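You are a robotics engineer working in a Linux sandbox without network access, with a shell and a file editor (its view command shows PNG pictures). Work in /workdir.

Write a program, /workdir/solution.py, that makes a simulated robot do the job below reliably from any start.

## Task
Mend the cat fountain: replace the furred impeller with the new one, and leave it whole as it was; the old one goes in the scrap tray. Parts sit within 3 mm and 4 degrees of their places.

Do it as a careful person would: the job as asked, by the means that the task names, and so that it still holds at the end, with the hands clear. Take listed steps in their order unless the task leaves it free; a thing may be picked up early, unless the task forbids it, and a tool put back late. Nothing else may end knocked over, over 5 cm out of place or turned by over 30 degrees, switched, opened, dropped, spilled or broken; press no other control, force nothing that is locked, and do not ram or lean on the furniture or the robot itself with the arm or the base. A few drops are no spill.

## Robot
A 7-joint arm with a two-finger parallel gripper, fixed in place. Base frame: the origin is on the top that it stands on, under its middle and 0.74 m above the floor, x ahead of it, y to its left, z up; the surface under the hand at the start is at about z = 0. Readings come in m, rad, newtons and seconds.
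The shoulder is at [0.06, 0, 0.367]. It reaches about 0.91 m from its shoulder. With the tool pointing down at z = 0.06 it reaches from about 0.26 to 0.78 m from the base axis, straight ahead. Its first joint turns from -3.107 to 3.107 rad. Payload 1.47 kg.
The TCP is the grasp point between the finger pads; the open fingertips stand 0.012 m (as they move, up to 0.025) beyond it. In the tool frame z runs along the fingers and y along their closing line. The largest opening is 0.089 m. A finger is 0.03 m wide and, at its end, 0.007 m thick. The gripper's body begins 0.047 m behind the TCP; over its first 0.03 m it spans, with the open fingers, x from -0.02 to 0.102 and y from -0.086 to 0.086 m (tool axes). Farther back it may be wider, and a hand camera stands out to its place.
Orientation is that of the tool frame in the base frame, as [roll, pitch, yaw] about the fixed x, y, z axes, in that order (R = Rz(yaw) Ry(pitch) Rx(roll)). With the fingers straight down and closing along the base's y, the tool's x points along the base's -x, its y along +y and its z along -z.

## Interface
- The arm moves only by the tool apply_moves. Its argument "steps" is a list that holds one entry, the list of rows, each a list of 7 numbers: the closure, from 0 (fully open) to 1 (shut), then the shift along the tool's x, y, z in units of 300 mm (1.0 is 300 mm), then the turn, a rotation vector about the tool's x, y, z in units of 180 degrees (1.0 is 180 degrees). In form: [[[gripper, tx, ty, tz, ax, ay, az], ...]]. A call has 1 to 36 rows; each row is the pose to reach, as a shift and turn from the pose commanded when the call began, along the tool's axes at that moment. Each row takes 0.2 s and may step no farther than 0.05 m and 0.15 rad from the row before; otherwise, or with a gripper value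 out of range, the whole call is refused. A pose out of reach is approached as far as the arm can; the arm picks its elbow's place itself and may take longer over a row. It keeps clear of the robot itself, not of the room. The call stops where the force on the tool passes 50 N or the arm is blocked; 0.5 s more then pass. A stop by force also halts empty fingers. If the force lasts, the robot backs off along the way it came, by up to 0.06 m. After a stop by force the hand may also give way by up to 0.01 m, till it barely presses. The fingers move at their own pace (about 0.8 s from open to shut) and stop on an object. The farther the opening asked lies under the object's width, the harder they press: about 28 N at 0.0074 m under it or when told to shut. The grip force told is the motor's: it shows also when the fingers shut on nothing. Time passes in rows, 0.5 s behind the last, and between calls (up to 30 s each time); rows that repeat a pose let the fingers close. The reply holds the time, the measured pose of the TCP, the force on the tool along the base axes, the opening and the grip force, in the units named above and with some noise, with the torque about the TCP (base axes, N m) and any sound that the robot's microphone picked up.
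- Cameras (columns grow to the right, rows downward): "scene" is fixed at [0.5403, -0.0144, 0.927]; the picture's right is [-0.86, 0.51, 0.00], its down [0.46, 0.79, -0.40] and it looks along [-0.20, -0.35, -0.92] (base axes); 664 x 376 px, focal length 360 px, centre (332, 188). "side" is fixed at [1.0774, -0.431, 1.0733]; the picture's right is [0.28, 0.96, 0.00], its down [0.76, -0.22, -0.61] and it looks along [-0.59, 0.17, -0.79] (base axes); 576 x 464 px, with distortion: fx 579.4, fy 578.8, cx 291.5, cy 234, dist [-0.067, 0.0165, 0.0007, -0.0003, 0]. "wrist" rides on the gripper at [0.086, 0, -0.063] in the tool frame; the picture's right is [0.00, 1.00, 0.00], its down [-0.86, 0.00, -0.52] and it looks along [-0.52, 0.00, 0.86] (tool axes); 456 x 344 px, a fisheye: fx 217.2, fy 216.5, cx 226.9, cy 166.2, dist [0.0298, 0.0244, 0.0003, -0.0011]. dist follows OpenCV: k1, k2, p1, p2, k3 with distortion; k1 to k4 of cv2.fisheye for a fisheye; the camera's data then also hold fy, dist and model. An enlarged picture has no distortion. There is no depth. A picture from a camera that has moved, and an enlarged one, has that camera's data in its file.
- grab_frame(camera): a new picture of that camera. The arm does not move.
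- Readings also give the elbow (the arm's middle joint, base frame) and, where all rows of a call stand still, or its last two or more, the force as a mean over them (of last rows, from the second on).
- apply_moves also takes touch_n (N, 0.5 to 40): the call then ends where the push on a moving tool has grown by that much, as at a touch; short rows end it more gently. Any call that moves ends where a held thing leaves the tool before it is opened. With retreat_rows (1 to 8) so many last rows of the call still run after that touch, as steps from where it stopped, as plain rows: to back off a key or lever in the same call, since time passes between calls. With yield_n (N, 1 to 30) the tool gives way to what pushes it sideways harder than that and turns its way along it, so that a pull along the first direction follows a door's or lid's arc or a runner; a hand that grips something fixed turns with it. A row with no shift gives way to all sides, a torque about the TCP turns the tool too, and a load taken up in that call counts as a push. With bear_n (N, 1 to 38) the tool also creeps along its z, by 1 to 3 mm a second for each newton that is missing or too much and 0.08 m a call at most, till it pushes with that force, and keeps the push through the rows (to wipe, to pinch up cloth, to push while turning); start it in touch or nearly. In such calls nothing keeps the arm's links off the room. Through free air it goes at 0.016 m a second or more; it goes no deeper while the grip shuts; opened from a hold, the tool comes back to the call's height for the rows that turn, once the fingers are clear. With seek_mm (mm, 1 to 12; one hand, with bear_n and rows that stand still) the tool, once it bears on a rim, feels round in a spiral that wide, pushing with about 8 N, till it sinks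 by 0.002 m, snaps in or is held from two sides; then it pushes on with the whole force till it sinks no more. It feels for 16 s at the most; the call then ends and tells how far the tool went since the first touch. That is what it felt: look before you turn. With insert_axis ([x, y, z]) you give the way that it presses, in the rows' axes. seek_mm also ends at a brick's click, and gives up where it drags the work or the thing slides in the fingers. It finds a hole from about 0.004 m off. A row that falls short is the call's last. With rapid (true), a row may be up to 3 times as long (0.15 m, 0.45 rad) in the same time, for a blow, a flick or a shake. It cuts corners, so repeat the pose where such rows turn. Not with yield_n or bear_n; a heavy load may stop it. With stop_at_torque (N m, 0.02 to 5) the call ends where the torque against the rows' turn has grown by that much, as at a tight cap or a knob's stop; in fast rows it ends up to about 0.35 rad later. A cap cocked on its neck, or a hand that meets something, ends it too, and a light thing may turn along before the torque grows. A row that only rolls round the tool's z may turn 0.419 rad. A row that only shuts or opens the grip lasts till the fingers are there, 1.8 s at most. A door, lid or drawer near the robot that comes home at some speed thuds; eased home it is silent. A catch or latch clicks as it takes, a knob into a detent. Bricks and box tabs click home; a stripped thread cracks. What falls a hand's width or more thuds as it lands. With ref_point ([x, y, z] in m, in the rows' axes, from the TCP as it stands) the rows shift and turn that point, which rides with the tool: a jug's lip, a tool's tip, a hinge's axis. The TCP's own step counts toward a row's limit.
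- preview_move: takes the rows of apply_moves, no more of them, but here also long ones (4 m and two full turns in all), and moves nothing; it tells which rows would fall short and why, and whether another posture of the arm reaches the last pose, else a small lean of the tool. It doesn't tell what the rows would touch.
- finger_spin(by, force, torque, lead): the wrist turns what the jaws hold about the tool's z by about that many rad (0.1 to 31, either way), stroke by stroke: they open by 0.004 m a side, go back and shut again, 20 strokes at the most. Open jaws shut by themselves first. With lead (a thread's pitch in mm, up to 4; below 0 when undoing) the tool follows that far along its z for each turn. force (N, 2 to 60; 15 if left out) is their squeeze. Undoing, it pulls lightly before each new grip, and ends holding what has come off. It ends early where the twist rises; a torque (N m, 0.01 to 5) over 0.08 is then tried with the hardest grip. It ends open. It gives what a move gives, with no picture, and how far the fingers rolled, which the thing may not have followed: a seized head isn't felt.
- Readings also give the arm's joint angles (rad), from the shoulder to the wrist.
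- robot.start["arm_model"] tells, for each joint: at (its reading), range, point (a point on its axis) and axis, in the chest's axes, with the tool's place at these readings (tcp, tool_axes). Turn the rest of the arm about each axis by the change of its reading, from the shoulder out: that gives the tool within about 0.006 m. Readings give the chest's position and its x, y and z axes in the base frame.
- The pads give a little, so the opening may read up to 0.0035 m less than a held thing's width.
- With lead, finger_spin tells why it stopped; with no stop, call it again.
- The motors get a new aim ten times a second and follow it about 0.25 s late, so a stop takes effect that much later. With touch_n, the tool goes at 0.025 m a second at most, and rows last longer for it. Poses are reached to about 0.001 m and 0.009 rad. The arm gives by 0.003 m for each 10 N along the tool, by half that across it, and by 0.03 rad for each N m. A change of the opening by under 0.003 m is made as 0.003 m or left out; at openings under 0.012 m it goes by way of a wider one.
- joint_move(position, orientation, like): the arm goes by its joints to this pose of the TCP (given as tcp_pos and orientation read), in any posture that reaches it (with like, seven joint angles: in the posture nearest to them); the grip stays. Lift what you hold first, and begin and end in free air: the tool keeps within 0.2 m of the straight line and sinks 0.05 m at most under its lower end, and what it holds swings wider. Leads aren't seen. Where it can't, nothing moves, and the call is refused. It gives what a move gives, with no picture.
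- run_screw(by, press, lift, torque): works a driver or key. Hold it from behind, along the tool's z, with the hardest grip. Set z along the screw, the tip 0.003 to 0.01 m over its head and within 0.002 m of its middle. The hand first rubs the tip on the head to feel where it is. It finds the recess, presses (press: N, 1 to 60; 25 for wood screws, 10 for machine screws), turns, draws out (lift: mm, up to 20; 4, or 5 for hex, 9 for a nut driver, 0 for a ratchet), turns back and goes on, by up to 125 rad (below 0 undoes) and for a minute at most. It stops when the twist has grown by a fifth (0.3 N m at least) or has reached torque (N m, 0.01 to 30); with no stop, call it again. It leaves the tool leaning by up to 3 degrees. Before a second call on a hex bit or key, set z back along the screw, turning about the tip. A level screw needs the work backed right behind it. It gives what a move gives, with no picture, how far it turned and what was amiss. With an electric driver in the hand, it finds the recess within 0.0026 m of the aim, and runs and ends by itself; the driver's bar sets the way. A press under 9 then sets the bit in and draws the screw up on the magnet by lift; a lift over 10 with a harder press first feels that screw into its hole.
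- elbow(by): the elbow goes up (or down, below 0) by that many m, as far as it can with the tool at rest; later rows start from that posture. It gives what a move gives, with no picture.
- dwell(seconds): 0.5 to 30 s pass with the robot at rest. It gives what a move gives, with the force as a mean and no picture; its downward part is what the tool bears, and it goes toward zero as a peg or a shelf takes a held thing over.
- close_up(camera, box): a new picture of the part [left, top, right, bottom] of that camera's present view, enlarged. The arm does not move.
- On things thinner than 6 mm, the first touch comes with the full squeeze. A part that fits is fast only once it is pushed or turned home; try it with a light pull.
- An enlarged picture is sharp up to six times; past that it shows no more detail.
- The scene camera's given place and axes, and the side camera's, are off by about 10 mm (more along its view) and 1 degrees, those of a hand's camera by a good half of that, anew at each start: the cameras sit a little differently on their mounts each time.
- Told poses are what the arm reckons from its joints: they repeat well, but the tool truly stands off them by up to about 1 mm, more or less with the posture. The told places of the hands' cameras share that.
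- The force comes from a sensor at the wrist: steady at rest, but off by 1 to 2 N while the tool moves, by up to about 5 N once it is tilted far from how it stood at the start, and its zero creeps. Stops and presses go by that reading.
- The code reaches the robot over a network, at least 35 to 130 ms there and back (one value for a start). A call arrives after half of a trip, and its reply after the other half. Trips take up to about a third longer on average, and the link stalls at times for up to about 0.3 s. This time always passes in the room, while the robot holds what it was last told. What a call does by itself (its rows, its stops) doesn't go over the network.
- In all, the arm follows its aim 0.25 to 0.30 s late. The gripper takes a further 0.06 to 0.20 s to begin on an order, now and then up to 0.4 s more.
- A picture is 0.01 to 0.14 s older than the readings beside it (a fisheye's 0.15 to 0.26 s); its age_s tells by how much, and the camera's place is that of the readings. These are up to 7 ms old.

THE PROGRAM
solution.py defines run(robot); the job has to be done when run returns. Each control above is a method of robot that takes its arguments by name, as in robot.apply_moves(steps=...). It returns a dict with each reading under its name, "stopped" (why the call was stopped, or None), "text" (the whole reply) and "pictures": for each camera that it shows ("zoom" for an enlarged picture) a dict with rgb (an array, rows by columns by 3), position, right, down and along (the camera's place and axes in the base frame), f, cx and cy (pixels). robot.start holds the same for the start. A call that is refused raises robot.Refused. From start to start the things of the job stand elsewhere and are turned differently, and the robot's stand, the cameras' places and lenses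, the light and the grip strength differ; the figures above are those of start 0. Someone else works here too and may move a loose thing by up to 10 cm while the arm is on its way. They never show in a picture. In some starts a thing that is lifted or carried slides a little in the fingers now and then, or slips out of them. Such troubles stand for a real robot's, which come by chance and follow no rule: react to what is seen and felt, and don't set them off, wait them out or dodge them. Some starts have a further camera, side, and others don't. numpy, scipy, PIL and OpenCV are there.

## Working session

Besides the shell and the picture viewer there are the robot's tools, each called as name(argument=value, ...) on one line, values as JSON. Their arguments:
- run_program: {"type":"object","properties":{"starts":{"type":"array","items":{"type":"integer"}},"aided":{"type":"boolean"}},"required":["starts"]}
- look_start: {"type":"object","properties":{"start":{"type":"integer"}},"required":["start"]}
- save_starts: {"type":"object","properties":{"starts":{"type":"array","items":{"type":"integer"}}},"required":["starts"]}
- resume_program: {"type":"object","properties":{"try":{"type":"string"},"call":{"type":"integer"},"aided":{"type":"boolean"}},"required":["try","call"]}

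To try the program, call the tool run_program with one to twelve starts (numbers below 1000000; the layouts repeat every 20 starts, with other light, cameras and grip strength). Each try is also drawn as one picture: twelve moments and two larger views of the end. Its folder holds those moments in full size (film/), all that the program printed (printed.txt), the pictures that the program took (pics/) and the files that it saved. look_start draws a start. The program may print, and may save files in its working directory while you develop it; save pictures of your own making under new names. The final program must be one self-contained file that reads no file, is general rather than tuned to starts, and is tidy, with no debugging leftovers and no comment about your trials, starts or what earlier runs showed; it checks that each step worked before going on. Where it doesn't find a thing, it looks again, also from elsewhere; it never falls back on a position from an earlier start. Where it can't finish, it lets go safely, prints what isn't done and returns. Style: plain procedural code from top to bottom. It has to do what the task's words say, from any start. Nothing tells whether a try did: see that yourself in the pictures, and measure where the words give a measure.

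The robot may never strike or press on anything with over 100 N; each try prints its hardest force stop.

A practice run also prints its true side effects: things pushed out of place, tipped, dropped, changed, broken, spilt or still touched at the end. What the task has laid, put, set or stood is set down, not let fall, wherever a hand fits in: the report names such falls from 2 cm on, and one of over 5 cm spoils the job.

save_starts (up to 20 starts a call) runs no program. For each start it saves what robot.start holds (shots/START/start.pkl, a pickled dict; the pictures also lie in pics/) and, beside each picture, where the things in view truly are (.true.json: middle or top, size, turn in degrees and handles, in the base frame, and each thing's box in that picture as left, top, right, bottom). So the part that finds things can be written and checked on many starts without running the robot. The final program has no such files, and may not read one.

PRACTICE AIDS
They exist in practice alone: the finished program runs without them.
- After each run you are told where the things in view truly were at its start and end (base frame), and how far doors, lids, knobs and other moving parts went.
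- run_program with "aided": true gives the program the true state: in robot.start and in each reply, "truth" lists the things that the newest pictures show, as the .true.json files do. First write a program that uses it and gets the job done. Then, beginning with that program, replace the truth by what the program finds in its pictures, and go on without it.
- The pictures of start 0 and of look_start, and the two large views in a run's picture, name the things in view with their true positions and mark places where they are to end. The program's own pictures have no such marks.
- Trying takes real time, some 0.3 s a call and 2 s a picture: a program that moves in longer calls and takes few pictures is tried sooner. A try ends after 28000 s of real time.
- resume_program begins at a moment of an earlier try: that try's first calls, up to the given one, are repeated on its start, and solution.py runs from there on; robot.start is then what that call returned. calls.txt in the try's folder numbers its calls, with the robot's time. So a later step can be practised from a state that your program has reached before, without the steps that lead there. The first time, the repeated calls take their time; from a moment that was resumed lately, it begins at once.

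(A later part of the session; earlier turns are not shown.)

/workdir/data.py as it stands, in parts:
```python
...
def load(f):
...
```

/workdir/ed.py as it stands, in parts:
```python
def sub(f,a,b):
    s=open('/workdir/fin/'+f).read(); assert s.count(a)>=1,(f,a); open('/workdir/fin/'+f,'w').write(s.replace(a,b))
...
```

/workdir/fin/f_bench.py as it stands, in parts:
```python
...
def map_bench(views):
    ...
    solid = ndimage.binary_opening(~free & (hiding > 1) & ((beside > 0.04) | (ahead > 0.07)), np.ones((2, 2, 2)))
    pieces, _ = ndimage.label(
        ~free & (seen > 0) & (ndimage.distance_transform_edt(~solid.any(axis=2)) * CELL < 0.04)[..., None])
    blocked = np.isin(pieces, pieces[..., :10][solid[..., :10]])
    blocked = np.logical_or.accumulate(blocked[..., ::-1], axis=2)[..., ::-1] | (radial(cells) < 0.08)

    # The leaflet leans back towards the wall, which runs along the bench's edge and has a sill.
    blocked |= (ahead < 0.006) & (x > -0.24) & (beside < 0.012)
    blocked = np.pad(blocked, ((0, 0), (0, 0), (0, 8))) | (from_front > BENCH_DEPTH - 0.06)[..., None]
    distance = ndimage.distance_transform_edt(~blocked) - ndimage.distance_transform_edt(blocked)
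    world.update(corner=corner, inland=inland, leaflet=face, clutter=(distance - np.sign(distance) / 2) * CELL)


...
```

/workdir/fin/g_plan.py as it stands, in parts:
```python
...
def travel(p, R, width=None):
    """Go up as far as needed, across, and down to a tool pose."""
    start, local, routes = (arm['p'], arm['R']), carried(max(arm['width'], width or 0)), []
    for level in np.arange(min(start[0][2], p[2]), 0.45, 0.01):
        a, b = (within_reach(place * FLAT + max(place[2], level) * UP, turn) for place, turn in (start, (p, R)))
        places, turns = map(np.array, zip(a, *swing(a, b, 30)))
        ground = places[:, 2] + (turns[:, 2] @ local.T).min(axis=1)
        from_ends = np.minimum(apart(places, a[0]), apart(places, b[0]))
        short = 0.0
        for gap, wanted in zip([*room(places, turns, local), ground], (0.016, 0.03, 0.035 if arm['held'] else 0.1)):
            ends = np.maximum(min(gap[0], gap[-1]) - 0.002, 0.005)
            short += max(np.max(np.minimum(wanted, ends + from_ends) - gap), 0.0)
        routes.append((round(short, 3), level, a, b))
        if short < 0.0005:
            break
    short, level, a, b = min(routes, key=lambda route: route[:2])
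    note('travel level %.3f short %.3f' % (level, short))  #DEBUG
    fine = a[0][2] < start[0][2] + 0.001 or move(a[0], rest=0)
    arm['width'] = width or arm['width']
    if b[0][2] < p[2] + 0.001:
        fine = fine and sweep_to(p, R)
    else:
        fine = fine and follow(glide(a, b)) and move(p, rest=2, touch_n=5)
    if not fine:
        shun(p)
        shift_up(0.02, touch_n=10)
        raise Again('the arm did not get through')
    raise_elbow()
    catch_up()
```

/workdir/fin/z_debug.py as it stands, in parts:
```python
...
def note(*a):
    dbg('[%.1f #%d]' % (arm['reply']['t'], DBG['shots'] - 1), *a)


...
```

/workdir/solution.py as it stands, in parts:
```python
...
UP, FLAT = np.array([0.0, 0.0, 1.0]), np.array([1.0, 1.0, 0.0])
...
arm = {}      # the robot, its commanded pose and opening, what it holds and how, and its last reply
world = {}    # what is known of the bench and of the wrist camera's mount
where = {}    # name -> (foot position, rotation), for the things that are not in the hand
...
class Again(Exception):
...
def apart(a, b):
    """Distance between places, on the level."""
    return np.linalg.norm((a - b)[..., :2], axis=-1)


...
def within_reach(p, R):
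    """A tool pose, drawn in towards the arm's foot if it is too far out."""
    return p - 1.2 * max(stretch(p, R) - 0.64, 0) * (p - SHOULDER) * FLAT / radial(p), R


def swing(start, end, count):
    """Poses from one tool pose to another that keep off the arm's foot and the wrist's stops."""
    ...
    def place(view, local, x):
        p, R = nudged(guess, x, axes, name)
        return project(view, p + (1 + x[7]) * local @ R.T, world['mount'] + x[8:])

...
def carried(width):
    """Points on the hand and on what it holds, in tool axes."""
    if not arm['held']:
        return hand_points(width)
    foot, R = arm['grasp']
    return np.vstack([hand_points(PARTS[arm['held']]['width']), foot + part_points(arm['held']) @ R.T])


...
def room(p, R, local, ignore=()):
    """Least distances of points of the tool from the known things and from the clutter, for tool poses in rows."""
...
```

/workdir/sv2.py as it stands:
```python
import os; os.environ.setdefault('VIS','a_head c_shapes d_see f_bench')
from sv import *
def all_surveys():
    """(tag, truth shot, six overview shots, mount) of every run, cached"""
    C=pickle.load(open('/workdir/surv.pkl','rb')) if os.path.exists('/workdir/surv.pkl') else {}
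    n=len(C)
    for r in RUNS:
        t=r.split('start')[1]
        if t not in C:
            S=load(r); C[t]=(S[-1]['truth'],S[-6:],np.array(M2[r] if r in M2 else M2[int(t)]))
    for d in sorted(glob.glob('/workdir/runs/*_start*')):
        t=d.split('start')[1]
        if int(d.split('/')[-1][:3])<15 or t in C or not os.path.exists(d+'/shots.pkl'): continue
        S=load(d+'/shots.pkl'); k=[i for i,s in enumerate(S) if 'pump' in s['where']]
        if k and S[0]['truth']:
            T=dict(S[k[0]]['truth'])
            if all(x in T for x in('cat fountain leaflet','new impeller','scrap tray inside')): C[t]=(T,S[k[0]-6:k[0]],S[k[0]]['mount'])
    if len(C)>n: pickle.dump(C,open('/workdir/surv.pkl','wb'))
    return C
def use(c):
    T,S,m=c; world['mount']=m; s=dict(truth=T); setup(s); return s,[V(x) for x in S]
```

```bash
cd /workdir; cat fin/d_see.py; ls runs | tail -5; ls runs/029* | head -30; cat lg.sh; grep -h "travel level" runs/02[6-9]*/*/log.txt 2>/dev/null | awk '{print $5}' | sort | uniq -c | tail -40
```

```text
# ---------------------------------------------------------------- seeing

def camera_pose(view, mount=None):
    """Place and axes (right, down, along) of a view's camera, with the wrist camera's mount put right."""
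    axes = np.array([view['right'], view['down'], view['along']]).T
    if view['tool'] is None:
        return view['position'], axes
    mount = world['mount'] if mount is None else mount
    return view['position'] + axes @ mount[:3], axes @ rot(mount[3:])


def project(view, points, mount=None):
    position, axes = camera_pose(view, mount)
    c = (points - position) @ axes
    out = np.hypot(c[..., 0], c[..., 1]) + 1e-9
    k = np.append(view.get('dist', []), np.zeros(5))
    if view.get('model') == 'fisheye':
        angle = np.minimum(np.arctan2(out, c[..., 2]), 1.6)
        radius = angle * np.polyval([k[3], k[2], k[1], k[0], 1], angle ** 2)
    else:
        slope = np.minimum(out / np.maximum(c[..., 2], 1e-6), 1.8)
        radius = slope * np.polyval([k[4], k[1], k[0], 1], slope ** 2)
    return c[..., :2] * (radius / out)[..., None] * [view['f'], view.get('fy', view['f'])] + [view['cx'], view['cy']]


def sample(image, pixels, order=1):
    return ndimage.map_coordinates(image, [pixels[..., 1], pixels[..., 0]], order=order, mode='nearest')


def paint(canvas, corners, value):
    cv2.fillConvexPoly(canvas, cv2.convexHull(np.round(corners * 16).astype(np.int32)), value, shift=4)


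def make_view(picture, tool=None, width=OPENING):
    """A picture with its colours as logarithms and a mask of what the hand leaves open."""
    view = dict(picture, log=np.log(picture['rgb'].astype(np.float32) + 20), tints={}, tool=tool)
    view['open'] = np.zeros(picture['rgb'].shape[:2], np.uint8)
    view['open'][2:-2, 2:-2] = 1
    if view.get('model') == 'fisheye':
        rows, columns = np.indices(view['open'].shape)
        view['open'][np.hypot(columns - view['cx'], rows - view['cy']) > 1.1 * view['f']] = 0
        view['open'][rows > view['cy'] + 0.64 * view['f']] = 0
    if tool is not None:
        for piece in hand_shape(width):
            shares = np.linspace(0, 1, 4)[:, None, None, None]
            edges = (piece[:, None] * shares + piece * (1 - shares)).reshape(-1, 3)
            paint(view['open'], project(view, tool[0] + edges @ tool[1].T), 0)
    return view


def without(view, bodies):
    """A view in which some convex bodies, given by their corners, are masked as well."""
    hidden = np.zeros_like(view['open'])
    for corners in bodies:
        paint(hidden, project(view, corners), 1)
    return dict(view, open=view['open'] * (1 - cv2.dilate(hidden, np.ones((5, 5), np.uint8))), tints={})


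def tint_of(name, place):
    """The tint that makes the edges of a thing stand out at a place."""
    in_basin = 'pump' in where and apart(place, where['pump'][0]) < BASIN_BORE
    return PARTS[name].get('basin_tint' if in_basin else 'tint', PARTS[name]['tint'])


def tinted(view, tint, blur):
    """The picture in a tint, blurred by so many pixels, without what is masked."""
    blur = 2 ** (round(2 * np.log2(max(blur, 0.7))) / 2)
    if (tint, blur) not in view['tints']:
        shown = view['open'].astype(np.float32) + 1e-5
        image, weight = (cv2.GaussianBlur(layer, (0, 0), blur)
                         for layer in (view['log'] @ np.float32(tint) * shown, shown))
        view['tints'][tint, blur] = image / weight
    return view['tints'][tint, blur]


def screened(eye, points):
    """Which points, seen from an eye, lie behind the basin's wall or down in the pump."""
    if 'pump' not in where:
        return np.zeros(len(points), bool)
    sight = (eye - points) / np.linalg.norm(eye - points, axis=-1, keepdims=True)
    rays = points + np.multiply.outer(np.arange(0, 0.12, 0.005), sight)
    return ((cylinder_gap(rays, where['pump'], BASIN_RADIUS, BASIN_HEIGHT, BASIN_BORE + 0.003).min(axis=0) < 0)
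            | (cylinder_gap(points, where['pump'], 0.015, PARTS['pump']['height']) < -0.001))


def outline(view, name, pose, count=300, plain=False):
    """Points on the edges that a thing shows in a view, and picture directions towards less of its tint.

    plain leaves out the holes, spokes and slots of the big parts. Also gives the share of it that is in view.
    """
    pieces = SHAPES[name]
    if plain and name in PLAIN:
        pieces = PLAIN[name]
    cuts = np.cumsum([len(corners) for _, corners in pieces])[:-1]
    local = np.vstack([corners for _, corners in pieces])
    pixels = project(view, pose[0] + local @ pose[1].T)
    low, zoom = pixels.min(axis=0), 480 / max(np.ptp(pixels, axis=0).max(), 1)
    drawn = (pixels - low) * zoom + 10
    layers = list(zip(pieces, np.split(drawn, cuts)))
    from_above = (camera_pose(view)[0] - pose[0]) @ pose[1][:, 2] > PARTS[name]['height'] / 2
    canvas, sides = np.zeros((500, 500), np.uint8), []
    for (shade, corners), flat in layers if from_above else layers[::-1]:
        paint(canvas, flat, shade)
        hull = cv2.convexHull(flat.astype(np.float32), returnPoints=False).ravel()
        both = np.hstack([corners, flat])[hull]
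        sides.append(np.stack([both, np.roll(both, -1, axis=0)], axis=1))
    sides = np.concatenate(sides)
    along = sides[:, 1] - sides[:, 0]
    lengths = np.linalg.norm(along[:, 3:], axis=1) + 1e-9
    marks = (np.arange(2 * count) + 0.5) * lengths.sum() / (2 * count)
    side = np.searchsorted(np.cumsum(lengths), marks)
    spots = sides[side, 1] - along[side] * ((np.cumsum(lengths)[side] - marks) / lengths[side])[:, None]
    normals = along[side, :2:-1] * [1, -1] / lengths[side, None]
    inner, outer = (sample(canvas, spots[:, 3:] + away * normals, 0).astype(int) for away in (-1.8, 1.8))
    shown = (inner != outer) & (sample(view['open'], (spots[:, 3:] - 10) / zoom + low, 0) > 0)
    shown &= ~screened(view['position'], pose[0] + spots[:, :3] @ pose[1].T)
    share = shown.sum() / max((inner != outer).sum(), 1)
    return spots[shown, :3], (normals * np.sign(inner - outer)[:, None])[shown], share


def pixel_size(view, place):
    """Metres to a pixel, at a place."""
    return np.linalg.norm(place - view['position']) / view['f']


def find_edges(view, tint, pixels, normals, reach):
    """For each outline point, how far out the nearest fitting edge lies (pixels), and how clear it is (0 to 1)."""
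    step = max(reach / 8, 0.5)
    image = tinted(view, tint, step)
    offsets = np.arange(-11, 12) * step
    profile = sample(image, pixels[:, None] + offsets[:, None] * normals[:, None])
    drop = profile[:, :-2] - profile[:, 2:]
    peak = (drop[:, 1:-1] >= drop[:, :-2]) & (drop[:, 1:-1] > drop[:, 2:])
    worth = np.sqrt(np.maximum(drop[:, 1:-1], 0)) * peak * np.exp(-0.5 * (offsets[2:-2] / reach) ** 2)
    best = worth.argmax(axis=1) + 1
    before, top, after = (drop[np.arange(len(best)), best + k] for k in (-1, 0, 1))
    offset = offsets[best + 1] + step * np.clip(0.5 * (after - before) / np.maximum(2 * top - before - after, 1e-6), -1, 1)
    found, across = pixels + offset[:, None] * normals, normals[:, ::-1] * [step, -step]
    askew = sample(image, found + across) - sample(image, found - across)
    clear = np.clip(top / 0.06 - 0.25, 0, 1) * (worth.max(axis=1) > 0) * (np.abs(askew) < 0.7 * top)
    return offset, clear * sample(view['open'], found, 0)


def nudged(pose, change, axes, name):
    """A pose shifted, and turned about the thing's middle, along the given axes."""
    middle = middle_of(name, pose)
    turn = rot(axes @ change[3:6])
    return middle + axes @ change[:3] + turn @ (pose[0] - middle), turn @ pose[1]


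def fit(name, views, guess, spread, axes=np.eye(3), reach=0.006, plain=False, mount_spread=0.0):
    """Lay a thing's outline on the edges in some views. Gives its pose and the share of the outline that fits.

    spread: how far the guess may be off, in shift and turn along the axes. reach: how far to look for edges at first.
    """
    size_spread = 0.0005 / PARTS[name]['radius'] * (not mount_spread)
    spread = np.concatenate([spread, [1.0, size_spread], np.repeat([0.006, 0.01], 3) * mount_spread])
    free = np.flatnonzero(spread)
    change, support = np.zeros(14), 0.0    # shift, turn, the edges' blur, size, and the camera's mount

    def place(view, local, x):
        p, R = nudged(guess, x, axes, name)
        return project(view, p + (1 + x[7]) * local @ R.T, world['mount'] + x[8:])

    for narrow in (1, 1, 0.6, 0.6, 0.35, 0.2, 0.1, 0, 0):
        normal, pull, fitting = np.diag(spread[free] ** -2.0), -change[free] / spread[free] ** 2, []
        for view in views:
            local, normals, shown = outline(view, name, nudged(guess, change, axes, name), plain=plain)
            if len(local) < 12:
                continue
            pixels = place(view, local, change)
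            span = max(max(narrow * reach, 0.0005) / pixel_size(view, guess[0]), 2.0)
            offset, clear = find_edges(view, tint_of(name, guess[0]), pixels + change[6] * normals, normals, span)
            slopes = np.stack([np.sum((place(view, local, change + 1e-5 * np.eye(14)[k]) - pixels) * normals, axis=1) / 1e-5
                               + (k == 6) for k in free], axis=1)
            weight = clear / (1 + (offset / (0.4 * span)) ** 2) * 400 * shown / len(local) / span ** 2
            normal += slopes.T @ (slopes * weight[:, None])
            pull += slopes.T @ (weight * offset)
            # Each picture may be shifted a little against the others.
            trust = np.sqrt(clear / (1 + (offset / span) ** 2))
            drift = np.linalg.lstsq(normals * trust[:, None], offset * trust, rcond=0.3)[0]
            fitting.append((np.mean(clear * (np.abs(offset - normals @ drift) < 0.6 * span)), shown))
        if not fitting:
            break
        change[free] += np.linalg.solve(normal, pull)
        share, shown = np.transpose(fitting)
        support = share @ shown / max(shown.sum(), 0.4 * min(len(views), 2))
    world['mount'] = world['mount'] + change[8:]
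    return nudged(guess, change, axes, name), support


def refit(name, views, guess, spread, axes=np.eye(3)):
    """fit(), tried again from other turns about the thing's axis if the first result is poor."""
    period = 2 * np.pi / max(PARTS[name]['fold'], 1)
    spread = np.array(spread) * [1, 1, 1, 1, 1, PARTS[name]['fold'] > 0]
    best = fit(name, views, guess, spread, axes)
    count = min(int(period * PARTS[name]['radius'] / 0.008) + 2, 6) if PARTS[name]['fold'] else 1
    for turn, reach in [(0, 0.003), (0, 0.012), *((wrap(period * k / count, period), 0.006) for k in range(1, count))]:
        if best[1] > 0.8:
            break
        best = max(best, fit(name, views, (guess[0], guess[1] @ rot_z(turn)), spread, axes, reach),
                   key=lambda result: result[1])
    return best


def standing_out(name, views, places, count):
    """The places, some way apart, that show a spot of a thing's tint and size in all views."""
    size, tint, votes = PARTS[name]['spot'], PARTS[name].get('spot_tint', PARTS[name]['tint']), []
    for view in views:
        pixels = project(view, places)
        blur = size / pixel_size(view, places.mean(axis=0))
        contrast = sample(tinted(view, tint, blur) - tinted(view, tint, 2.5 * blur), pixels)
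        votes.append(np.ma.array(contrast, mask=sample(view['open'], pixels, 0) == 0))
    votes = np.ma.array(votes)
    vote = ((votes.mean(axis=0) - votes.std(axis=0)) * np.minimum(votes.count(axis=0) / min(len(views), 3), 1)).filled(0)
    found = []
    while len(found) < count and vote.max() > 0.01:
        found.append(places[vote.argmax()])
        vote[np.linalg.norm(places - found[-1], axis=1) < PARTS[name]['radius'] + 0.015] = 0
    return found


def attitudes(name, most_tilt):
    """Rotations of a thing whose axes are spread evenly, up to a tilt."""
    step = 0.25 if name in DISCS or name == 'tray' else np.pi / 8
    turns = np.arange(12) * np.pi / 12 if name == 'tray' else [0.0]
    return [rot([lean * np.cos(way), lean * np.sin(way), 0]) @ rot_z(turn)
            for lean in np.arange(0, most_tilt + 0.01, step) for turn in turns
            for way in np.linspace(0, 2 * np.pi, int(2 * np.pi * abs(np.sin(lean)) / step) + 1, endpoint=False)]


def rough_poses(name, views, middle, turns, step, shifts):
    """For each rotation, the pose among some shifts from a place whose outline fits best. The best come first."""
    scored = []
    for R in turns:
        foot = middle - R[:, 2] * PARTS[name]['height'] / 2
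        feet = foot + shifts[shifts[:, 2] >= min(-0.008 - corners_of(name, (foot, R))[:, 2].min(), shifts[:, 2].max())]
        score = np.zeros(len(feet))
        for view in views:
            local, normals, shown = outline(view, name, (foot, R), 40, plain=True)
            blur = 0.7 * step / pixel_size(view, middle)
            pixels, image = project(view, local @ R.T + feet[:, None]), tinted(view, tint_of(name, middle), blur)
            inner, outer = (sample(image, pixels + away * normals, 0) for away in (-blur, blur))
            score += shown * np.tanh((inner - outer) / 0.25).sum(axis=1) / max(len(local), 1)
        scored.append((score.max(), (feet[score.argmax()], R)))
    return [pose for _, pose in sorted(scored, key=lambda result: -result[0])]


def afloat(name, pose):
    """How far a thing is over the floor under its middle."""
    lowest = pose[0][2] if upright(name, pose[1]) else corners_of(name, pose)[:, 2].min()
    return lowest - floor_at(middle_of(name, pose), [name])


def recognise(name, views, middle, most_tilt):
    """The best pose of a thing near a place, and the share of its outline that fits."""
    step, turns = PARTS[name]['radius'] / 16 + 0.002, attitudes(name, most_tilt)
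    near, wide = np.arange(-3, 4) * step, np.arange(-6, 7) * step
    if name in DISCS and most_tilt:
        shifts = block(wide, wide, np.arange(0.01, 0.115, step) - middle[2])
    else:
        shifts = block(near, near, near if most_tilt else [0.0])
    if name not in DISCS:
        far = 1.8 * block(wide, wide, wide if most_tilt else [0.0])
        middle = middle_of(name, rough_poses(name, views, middle, turns[::3], 1.8 * step, far)[0])
    seeds = rough_poses(name, views, middle, turns, step, shifts)
    best_by_tilt = {round(tilt(seed[1]), 2): seed for seed in seeds[:5:-1]}
    spread = [0.02, 0.02, 0.02, 0.3, 0.3, 0.3] if most_tilt else [0.02, 0.02, 0.002, 0.005, 0.005, 0.3]
    best = (None, -1.0)
    for seed in [*seeds[:6], *best_by_tilt.values()]:
        rough, _ = fit(name, views, seed, np.array(spread) * [1, 1, 1, 1, 1, name == 'tray'], seed[1], 2 * step, plain=True)
        pose, support = refit(name, views, rough, spread, rough[1])
        if 'waist' in PARTS[name]:
            support *= np.interp(afloat(name, pose), (-0.009, -0.005, 0.006, 0.01), (0.5, 1, 1, 0.88))
        best = max(best, (pose, support), key=lambda result: result[1])
        if best[1] > 0.85:
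            break
    return best


029_start163
029_start164
029_start165
029_start166
029_start167
runs/029_start151:
calls.txt
film
film.png
log.txt
pics
printed.txt
shots.pkl
solution.py
world.pkl

runs/029_start154:
calls.txt
film
film.png
log.txt
pics
printed.txt
shots.pkl
solution.py
world.pkl

runs/029_start155:
calls.txt
film
film.png
log.txt
pics
printed.txt
shots.pkl
#!/bin/bash
# usage: lg.sh START [pattern]
d=$(ls -d /workdir/runs/*_start$1 | tail -1); grep -v '^   \.' $d/log.txt | grep -E "${2:-.}" | sed 's/  */ /g' | cut -c1-${W:-170}
```

```bash
cd /workdir; grep -h "travel level" runs/02[6-9]*/log.txt | awk '{print $5, $7}' | awk '{l=int($1*20)/20; s=($2>0.0005)?"short":"ok"; c[l" "s]++} END {for (k in c) print k, c[k]}' | sort -n; grep -H "travel level 0.[34]" runs/02[6-9]*/log.txt | awk '$7>0.0005' | head -40; ./lg.sh 151 | tail -40
```

```text
0.05 ok 5
0.05 short 5
0.1 ok 607
0.1 short 65
0.15 ok 521
0.15 short 53
0.2 ok 53
0.2 short 12
0.25 ok 84
0.25 short 12
0.3 ok 58
0.3 short 9
0.35 ok 3
0.35 short 2
0.4 short 3
runs/026_start127/log.txt:[277.2 #39] travel level 0.332 short 0.003
runs/026_start129/log.txt:[60.1 #12] travel level 0.324 short 0.010
runs/026_start129/log.txt:[286.3 #39] travel level 0.342 short 0.010
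runs/026_start131/log.txt:[283.0 #40] travel level 0.310 short 0.009
runs/026_start136/log.txt:[267.7 #38] travel level 0.406 short 0.005
runs/027_start138/log.txt:[271.8 #38] travel level 0.328 short 0.005
runs/027_start149/log.txt:[56.9 #12] travel level 0.314 short 0.010
runs/027_start149/log.txt:[275.8 #39] travel level 0.332 short 0.010
runs/028_start146/log.txt:[264.4 #40] travel level 0.342 short 0.005
runs/028_start150/log.txt:[46.1 #10] travel level 0.389 short 0.004
runs/029_start151/log.txt:[287.7 #42] travel level 0.445 short 0.006
runs/029_start156/log.txt:[273.5 #38] travel level 0.406 short 0.005
runs/029_start158/log.txt:[232.0 #35] travel level 0.380 short 0.004
runs/029_start166/log.txt:[285.8 #40] travel level 0.342 short 0.008
[290.9 #42] AGAIN new impeller seat new impeller
[290.9 #42] travel level 0.182 short 0.007
[294.4 #43] travel level 0.210 short 0.000
[297.6 #44] travel level 0.127 short 0.000
[302.8 #44] ELBOW [0.17 0.09 0.23] [0.17 0.04 0.24]
[302.8 #45] travel level 0.126 short 0.000
[306.1 #46] search new impeller [ 0.427 -0.349 0.026] best 0.24 ERR [-511.9 -312.4 742.0] yaw 17 tilt 100/180
[306.1 #46] travel level 0.126 short 0.000
[313.3 #47] travel level 0.150 short 0.000
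[316.5 #48] search new impeller [ 0.447 -0.344 0.05 ] best 0.35 ERR [-518.0 -316.0 743.0] yaw -4 tilt 111/180
[316.5 #48] travel level 0.127 short 0.000
[323.6 #49] travel level 0.127 short 0.000
[326.9 #50] search new impeller [ 0.527 -0.284 0.026] best 0.35 ERR [-518.0 -316.0 743.0] yaw -4 tilt 111/180
[326.9 #50] travel level 0.114 short 0.000
[334.2 #51] travel level 0.114 short 0.000
[337.6 #52] search new impeller [ 0.402 -0.349 0.014] best 0.35 ERR [-518.0 -316.0 743.0] yaw -4 tilt 111/180
[358.5 #58] travel level 0.126 short 0.000
[361.9 #59] travel level 0.126 short 0.000
[365.2 #60] search new impeller [ 0.412 -0.344 0.026] best 0.31 ERR [-511.3 -312.0 743.0] yaw 4 tilt 115/180
[365.2 #60] travel level 0.127 short 0.000
[372.2 #61] travel level 0.114 short 0.000
[375.5 #62] search new impeller [ 0.517 -0.284 0.014] best 0.31 ERR [-511.3 -312.0 743.0] yaw 4 tilt 115/180
[375.5 #62] travel level 0.114 short 0.000
[382.6 #63] travel level 0.150 short 0.000
[385.9 #64] search new impeller [ 0.517 -0.279 0.05 ] best 0.31 ERR [-511.3 -312.0 743.0] yaw 4 tilt 115/180
[385.9 #64] travel level 0.134 short 0.000
[392.7 #65] travel level 0.114 short 0.000
[396.0 #66] search new impeller [ 0.527 -0.249 0.014] best 0.31 ERR [-511.3 -312.0 743.0] yaw 4 tilt 115/180
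[417.1 #72] travel level 0.126 short 0.000
[420.9 #73] travel level 0.126 short 0.000
[424.2 #74] search new impeller [ 0.517 -0.284 0.026] best 0.22 ERR [-398.0 -252.4 746.6] yaw 6 tilt 105/180
[424.2 #74] travel level 0.126 short 0.000
[431.6 #75] travel level 0.126 short 0.000
[434.9 #76] search new impeller [ 0.412 -0.344 0.026] best 0.32 ERR [-515.3 -313.9 742.5] yaw 1 tilt 107/180
[434.9 #76] travel level 0.126 short 0.000
[442.0 #77] travel level 0.138 short 0.000
[445.3 #78] search new impeller [ 0.522 -0.394 0.038] best 0.32 ERR [-515.3 -313.9 742.5] yaw 1 tilt 107/180
[445.3 #78] travel level 0.134 short 0.000
[452.1 #79] travel level 0.114 short 0.000
[455.3 #80] search new impeller [ 0.527 -0.249 0.014] best 0.32 ERR [-515.3 -313.9 742.5] yaw 1 tilt 107/180
```

```bash
cd /workdir; cat t_plan.py | head -40; cat ed.py; cat build.sh
```

```text
import os,time,sys; os.environ['VIS']='a_head c_shapes d_see f_bench g_plan'
from sv2 import *
import vis
from multiprocessing import Pool
vis.note=lambda *a:None
maps=pickle.load(open('maps.pkl','rb')); arm['held']=None; C=all_surveys()
LIE={'spout':1.13,'cover':np.pi/2,'old impeller':1.3,'new impeller':1.3}
def fallen(n,a,b,rng,kind):
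    for _ in range(200):
        ang=np.pi if kind=='inv' else LIE[n]; R=rot_z(rng.uniform(0,7))@rot([0,ang,0])@rot_z(rng.uniform(0,7))
        m=(a+(b-a)*rng.uniform())*FLAT+np.append(rng.normal(0,.035,2),0)
        f=m-R[:,2]*PARTS[n]['height']/2*FLAT; f=f+resting(n,R)+floor_at(m,[n])*UP
        X=corners_of(n,(f,R))
        if things_gap(X+.002*UP,[n]).min()>0 and clutter_gap(X).min()>0 and on_bench(m[None])[0]: return f,R
def one(r):
    s=dict(truth=C[r][0]); setup(s); world.update(maps[r]); gap=true_gap(s); t=time.time(); rng=np.random.default_rng(int(r))
    world['yaw']={n:heading(where['dish'][1]) for n in PARTS}; world['avoid']=[]
    for n in ('dish','filter'):
        f,c=bench_spots(n)
        if len(c): world['avoid'].append((f[0],PARTS[n]['radius']))
    out=[]; res=[]
    for n,g in [*((n,'bench') for n in STACK[::-1]),('old impeller','tray'),*((n,'seat') for n in ('new impeller',*STACK))]:
        pl=plan(n,g); world['avoid']=[]
        if pl is None: out.append(n+':NONE'); break
        gr,end=pl; H=hand_points(PARTS[n]['width']+.02)
        tg=[gap(p+H@R.T).min() for p,R in (tool_for(where[n],gr),tool_for(end,gr))]+[gap(end[0]+part_points(n)@end[1].T).min()]
        lean=tilt(-gr[1]); txt=''
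        if min(tg)<.012: txt+=' gap%s'%np.round(np.array(tg)*1000).astype(int)
        if lean>.25: txt+=' L%.1f'%lean
        if g=='bench' and apart(end[0],where['pump'][0])>.36: txt+=' far%.2f'%apart(end[0],where['pump'][0])
        if txt: out.append(n[:6]+'>'+g[0]+txt)
        if n in seated: seated.remove(n)
        if n in LIE and os.environ.get('FALL'):
            src=where[n][0]
            for kind in ('lie','inv')[:1+(n!='cover')]:
                pose=fallen(n,src,end[0],rng,kind)
                if pose is None: continue
                where[n]=pose; chain=''; reg=False; inb=apart(middle_of(n,pose),where['pump'][0])<.08
                for k in range(5):
                    ch,gg=plan(n,g),g
def sub(f,a,b):
    s=open('/workdir/fin/'+f).read(); assert s.count(a)>=1,(f,a); open('/workdir/fin/'+f,'w').write(s.replace(a,b))
def between(f,a,b,new):
    s=open('/workdir/fin/'+f).read(); i=s.index(a); j=s.index(b,i) if b else len(s); open('/workdir/fin/'+f,'w').write(s[:i]+new+s[j:])
#!/bin/bash
cd /workdir/fin; cat a_head.py b_move.py c_shapes.py d_see.py f_bench.py g_plan.py h_look.py i_job.py z_debug.py $1 > ../solution.py; cd ..; python -m pyflakes solution.py 2>/dev/null; python -c "import solution"
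```

```bash
cd /workdir; cat > t_trav.py <<'E'
import sys,pickle,numpy as np, importlib.util, glob
import solution as S
from solution import *
def shots(d):
    L=[]
    with open(d+'/shots.pkl','rb') as f:
        while True:
            try: L.append(pickle.load(f))
            except EOFError: break
    return L
for d,i in (('runs/029_start151',42),('runs/029_start156',38),('runs/026_start129',39),('runs/029_start166',40),('runs/029_start158',35)):
    world.clear(); world.update(pickle.load(open(d+'/world.pkl','rb'))); L=shots(d); s=L[i]
    where.clear(); where.update(s['where']); n='new impeller'; foot,turn=where.pop(n); p0,R0=s['tool']
    arm.update(held=n,grasp=(R0.T@(foot-p0),R0.T@turn),width=.01)
    p0=p0+0.03*UP
    nxt=L[i+1]['tool'] if L[i+1]['held'] else (where['pump'][0]+.12*UP,R0)
    p,R=nxt; local=carried(.01); start=(p0,R0)
    print(d,p0.round(3),p.round(3))
    for level in np.arange(0.12,0.45,0.04):
        a, b = (within_reach(place * FLAT + max(place[2], level) * UP, turn) for place, turn in (start, (p, R)))
        places, turns = map(np.array, zip(a, *swing(a, b, 30)))
        ground = places[:, 2] + (turns[:, 2] @ local.T).min(axis=1)
        from_ends = np.minimum(apart(places, a[0]), apart(places, b[0]))
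        o=[]
        for gap, wanted in zip([*room(places, turns, local), ground], (0.016, 0.03, 0.035)):
            ends = np.maximum(min(gap[0], gap[-1]) - 0.002, 0.005)
            m=np.minimum(wanted, ends + from_ends) - gap
            o.append('%.3f@%d (ends %.3f %.3f min %.3f)'%(m.max(),m.argmax(),gap[0],gap[-1],gap.min()))
        print('  %.2f'%level,*o[:2])
E
python t_trav.py
```

```text
runs/029_start151 [ 0.652 -0.252  0.07 ] [ 0.409 -0.345  0.12 ]
  0.12 0.009@16 (ends 0.052 0.053 min 0.007) 0.007@1 (ends 0.023 0.114 min 0.023)
  0.16 -0.016@14 (ends 0.079 0.082 min 0.032) 0.007@1 (ends 0.023 0.114 min 0.023)
  0.20 -0.055@14 (ends 0.112 0.110 min 0.071) 0.007@1 (ends 0.023 0.114 min 0.023)
  0.24 -0.095@14 (ends 0.148 0.144 min 0.111) 0.007@1 (ends 0.023 0.114 min 0.023)
  0.28 -0.135@14 (ends 0.184 0.180 min 0.151) 0.007@1 (ends 0.023 0.114 min 0.023)
  0.32 -0.175@14 (ends 0.218 0.218 min 0.191) 0.007@1 (ends 0.023 0.114 min 0.023)
  0.36 -0.215@14 (ends 0.253 0.256 min 0.231) 0.007@1 (ends 0.023 0.114 min 0.023)
  0.40 -0.255@14 (ends 0.290 0.295 min 0.271) 0.007@1 (ends 0.023 0.114 min 0.023)
  0.44 -0.295@13 (ends 0.324 0.334 min 0.311) 0.007@2 (ends 0.022 0.114 min 0.022)
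runs/029_start156 [ 0.415 -0.442  0.086] [ 0.082 -0.329  0.086]
  0.12 0.009@15 (ends 0.053 0.074 min 0.007) 0.057@19 (ends 0.023 0.036 min -0.027)
  0.16 -0.029@15 (ends 0.066 0.113 min 0.045) 0.048@20 (ends 0.023 0.036 min -0.018)
  0.20 -0.069@15 (ends 0.092 0.153 min 0.085) 0.038@20 (ends 0.023 0.036 min -0.008)
  0.24 -0.105@4 (ends 0.126 0.189 min 0.121) 0.027@21 (ends 0.023 0.036 min 0.003)
  0.28 -0.143@4 (ends 0.162 0.223 min 0.159) 0.016@22 (ends 0.023 0.036 min 0.014)
  0.32 -0.181@4 (ends 0.200 0.252 min 0.197) 0.006@1 (ends 0.023 0.036 min 0.023)
  0.36 -0.220@4 (ends 0.239 0.285 min 0.236) 0.006@1 (ends 0.023 0.039 min 0.023)
  0.40 -0.260@4 (ends 0.278 0.319 min 0.276) 0.006@1 (ends 0.023 0.063 min 0.023)
  0.44 -0.297@15 (ends 0.317 0.354 min 0.313) 0.006@1 (ends 0.024 0.069 min 0.024)
runs/026_start129 [ 0.081 -0.328  0.106] [ 0.36  -0.612  0.12 ]
  0.12 -0.005@25 (ends 0.063 0.058 min 0.021) 0.005@6 (ends 0.033 0.057 min 0.025)
  0.16 -0.038@8 (ends 0.103 0.083 min 0.054) -0.003@0 (ends 0.033 0.057 min 0.033)
  0.20 -0.048@8 (ends 0.119 0.116 min 0.064) -0.003@0 (ends 0.033 0.057 min 0.033)
  0.24 -0.076@8 (ends 0.136 0.152 min 0.092) -0.003@0 (ends 0.033 0.057 min 0.033)
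  0.28 -0.111@8 (ends 0.161 0.190 min 0.127) -0.003@0 (ends 0.033 0.057 min 0.033)
  0.32 -0.148@8 (ends 0.192 0.227 min 0.164) -0.003@0 (ends 0.033 0.056 min 0.033)
  0.36 -0.187@9 (ends 0.225 0.264 min 0.203) -0.006@0 (ends 0.036 0.051 min 0.036)
  0.40 -0.226@9 (ends 0.261 0.302 min 0.242) -0.015@24 (ends 0.054 0.046 min 0.045)
  0.44 -0.265@9 (ends 0.297 0.338 min 0.281) -0.013@30 (ends 0.082 0.043 min 0.043)
runs/029_start166 [ 0.211 -0.097  0.105] [ 0.443 -0.316  0.12 ]
  0.12 0.013@6 (ends 0.037 0.051 min 0.003) -0.003@0 (ends 0.033 0.128 min 0.033)
  0.16 -0.007@15 (ends 0.052 0.083 min 0.023) -0.003@0 (ends 0.033 0.128 min 0.033)
  0.20 -0.047@15 (ends 0.079 0.115 min 0.063) -0.003@0 (ends 0.033 0.128 min 0.033)
  0.24 -0.085@11 (ends 0.114 0.151 min 0.101) -0.003@0 (ends 0.033 0.128 min 0.033)
  0.28 -0.121@11 (ends 0.151 0.189 min 0.137) -0.003@0 (ends 0.033 0.128 min 0.033)
  0.32 -0.158@11 (ends 0.190 0.222 min 0.174) -0.003@0 (ends 0.033 0.128 min 0.033)
  0.36 -0.197@11 (ends 0.229 0.256 min 0.213) -0.003@0 (ends 0.033 0.129 min 0.033)
  0.40 -0.236@11 (ends 0.268 0.292 min 0.252) -0.004@0 (ends 0.034 0.129 min 0.034)
  0.44 -0.275@11 (ends 0.307 0.328 min 0.291) -0.004@0 (ends 0.034 0.129 min 0.034)
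runs/029_start158 [ 0.384 -0.434  0.157] [ 0.425 -0.295  0.12 ]
  0.12 -0.019@8 (ends 0.043 0.054 min 0.035) 0.075@25 (ends 0.036 -0.052 min -0.052)
  0.16 -0.030@3 (ends 0.046 0.083 min 0.046) 0.075@25 (ends 0.037 -0.052 min -0.052)
  0.20 -0.068@3 (ends 0.084 0.116 min 0.084) 0.075@25 (ends 0.053 -0.052 min -0.052)
  0.24 -0.077@3 (ends 0.094 0.129 min 0.093) 0.074@25 (ends 0.053 -0.050 min -0.050)
  0.28 -0.100@3 (ends 0.117 0.139 min 0.116) 0.074@25 (ends 0.053 -0.042 min -0.045)
  0.32 -0.131@3 (ends 0.147 0.158 min 0.147) 0.066@24 (ends 0.053 -0.032 min -0.036)
  0.36 -0.160@17 (ends 0.181 0.185 min 0.176) 0.061@22 (ends 0.053 -0.018 min -0.031)
  0.40 -0.192@17 (ends 0.218 0.215 min 0.208) 0.049@21 (ends 0.053 -0.005 min -0.019)
  0.44 -0.226@17 (ends 0.254 0.248 min 0.242) 0.012@21 (ends 0.053 0.019 min 0.018)
```

```bash
cd /workdir; cp -r fin fin_bak5; python - <<'E'
from ed import *
sub('f_bench.py',"((0, 0), (0, 0), (0, 8))","((0, 0), (0, 0), (0, 16))")
sub('g_plan.py',"""        routes.append((round(short, 3), level, a, b))
        if short < 0.0005:
            break
    short, level, a, b = min(routes, key=lambda route: route[:2])
    note('travel level %.3f short %.3f' % (level, short))  #DEBUG
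""","""        routes.append((short + 0.03 * level, a, b))
        if short < 0.0005:
            break
    _, a, b = min(routes, key=lambda route: route[0])
    level = min(a[0][2], b[0][2]); note('travel level %.3f short %.3f' % (level, max(_ - 0.03 * level, 0)))  #DEBUG
""")
sub('g_plan.py','''"""Go up as far as needed, across, and down to a tool pose."""''','''"""Go up no farther than needed, across, and down to a tool pose."""''')
E
./build.sh
```

```text
(no output)
```

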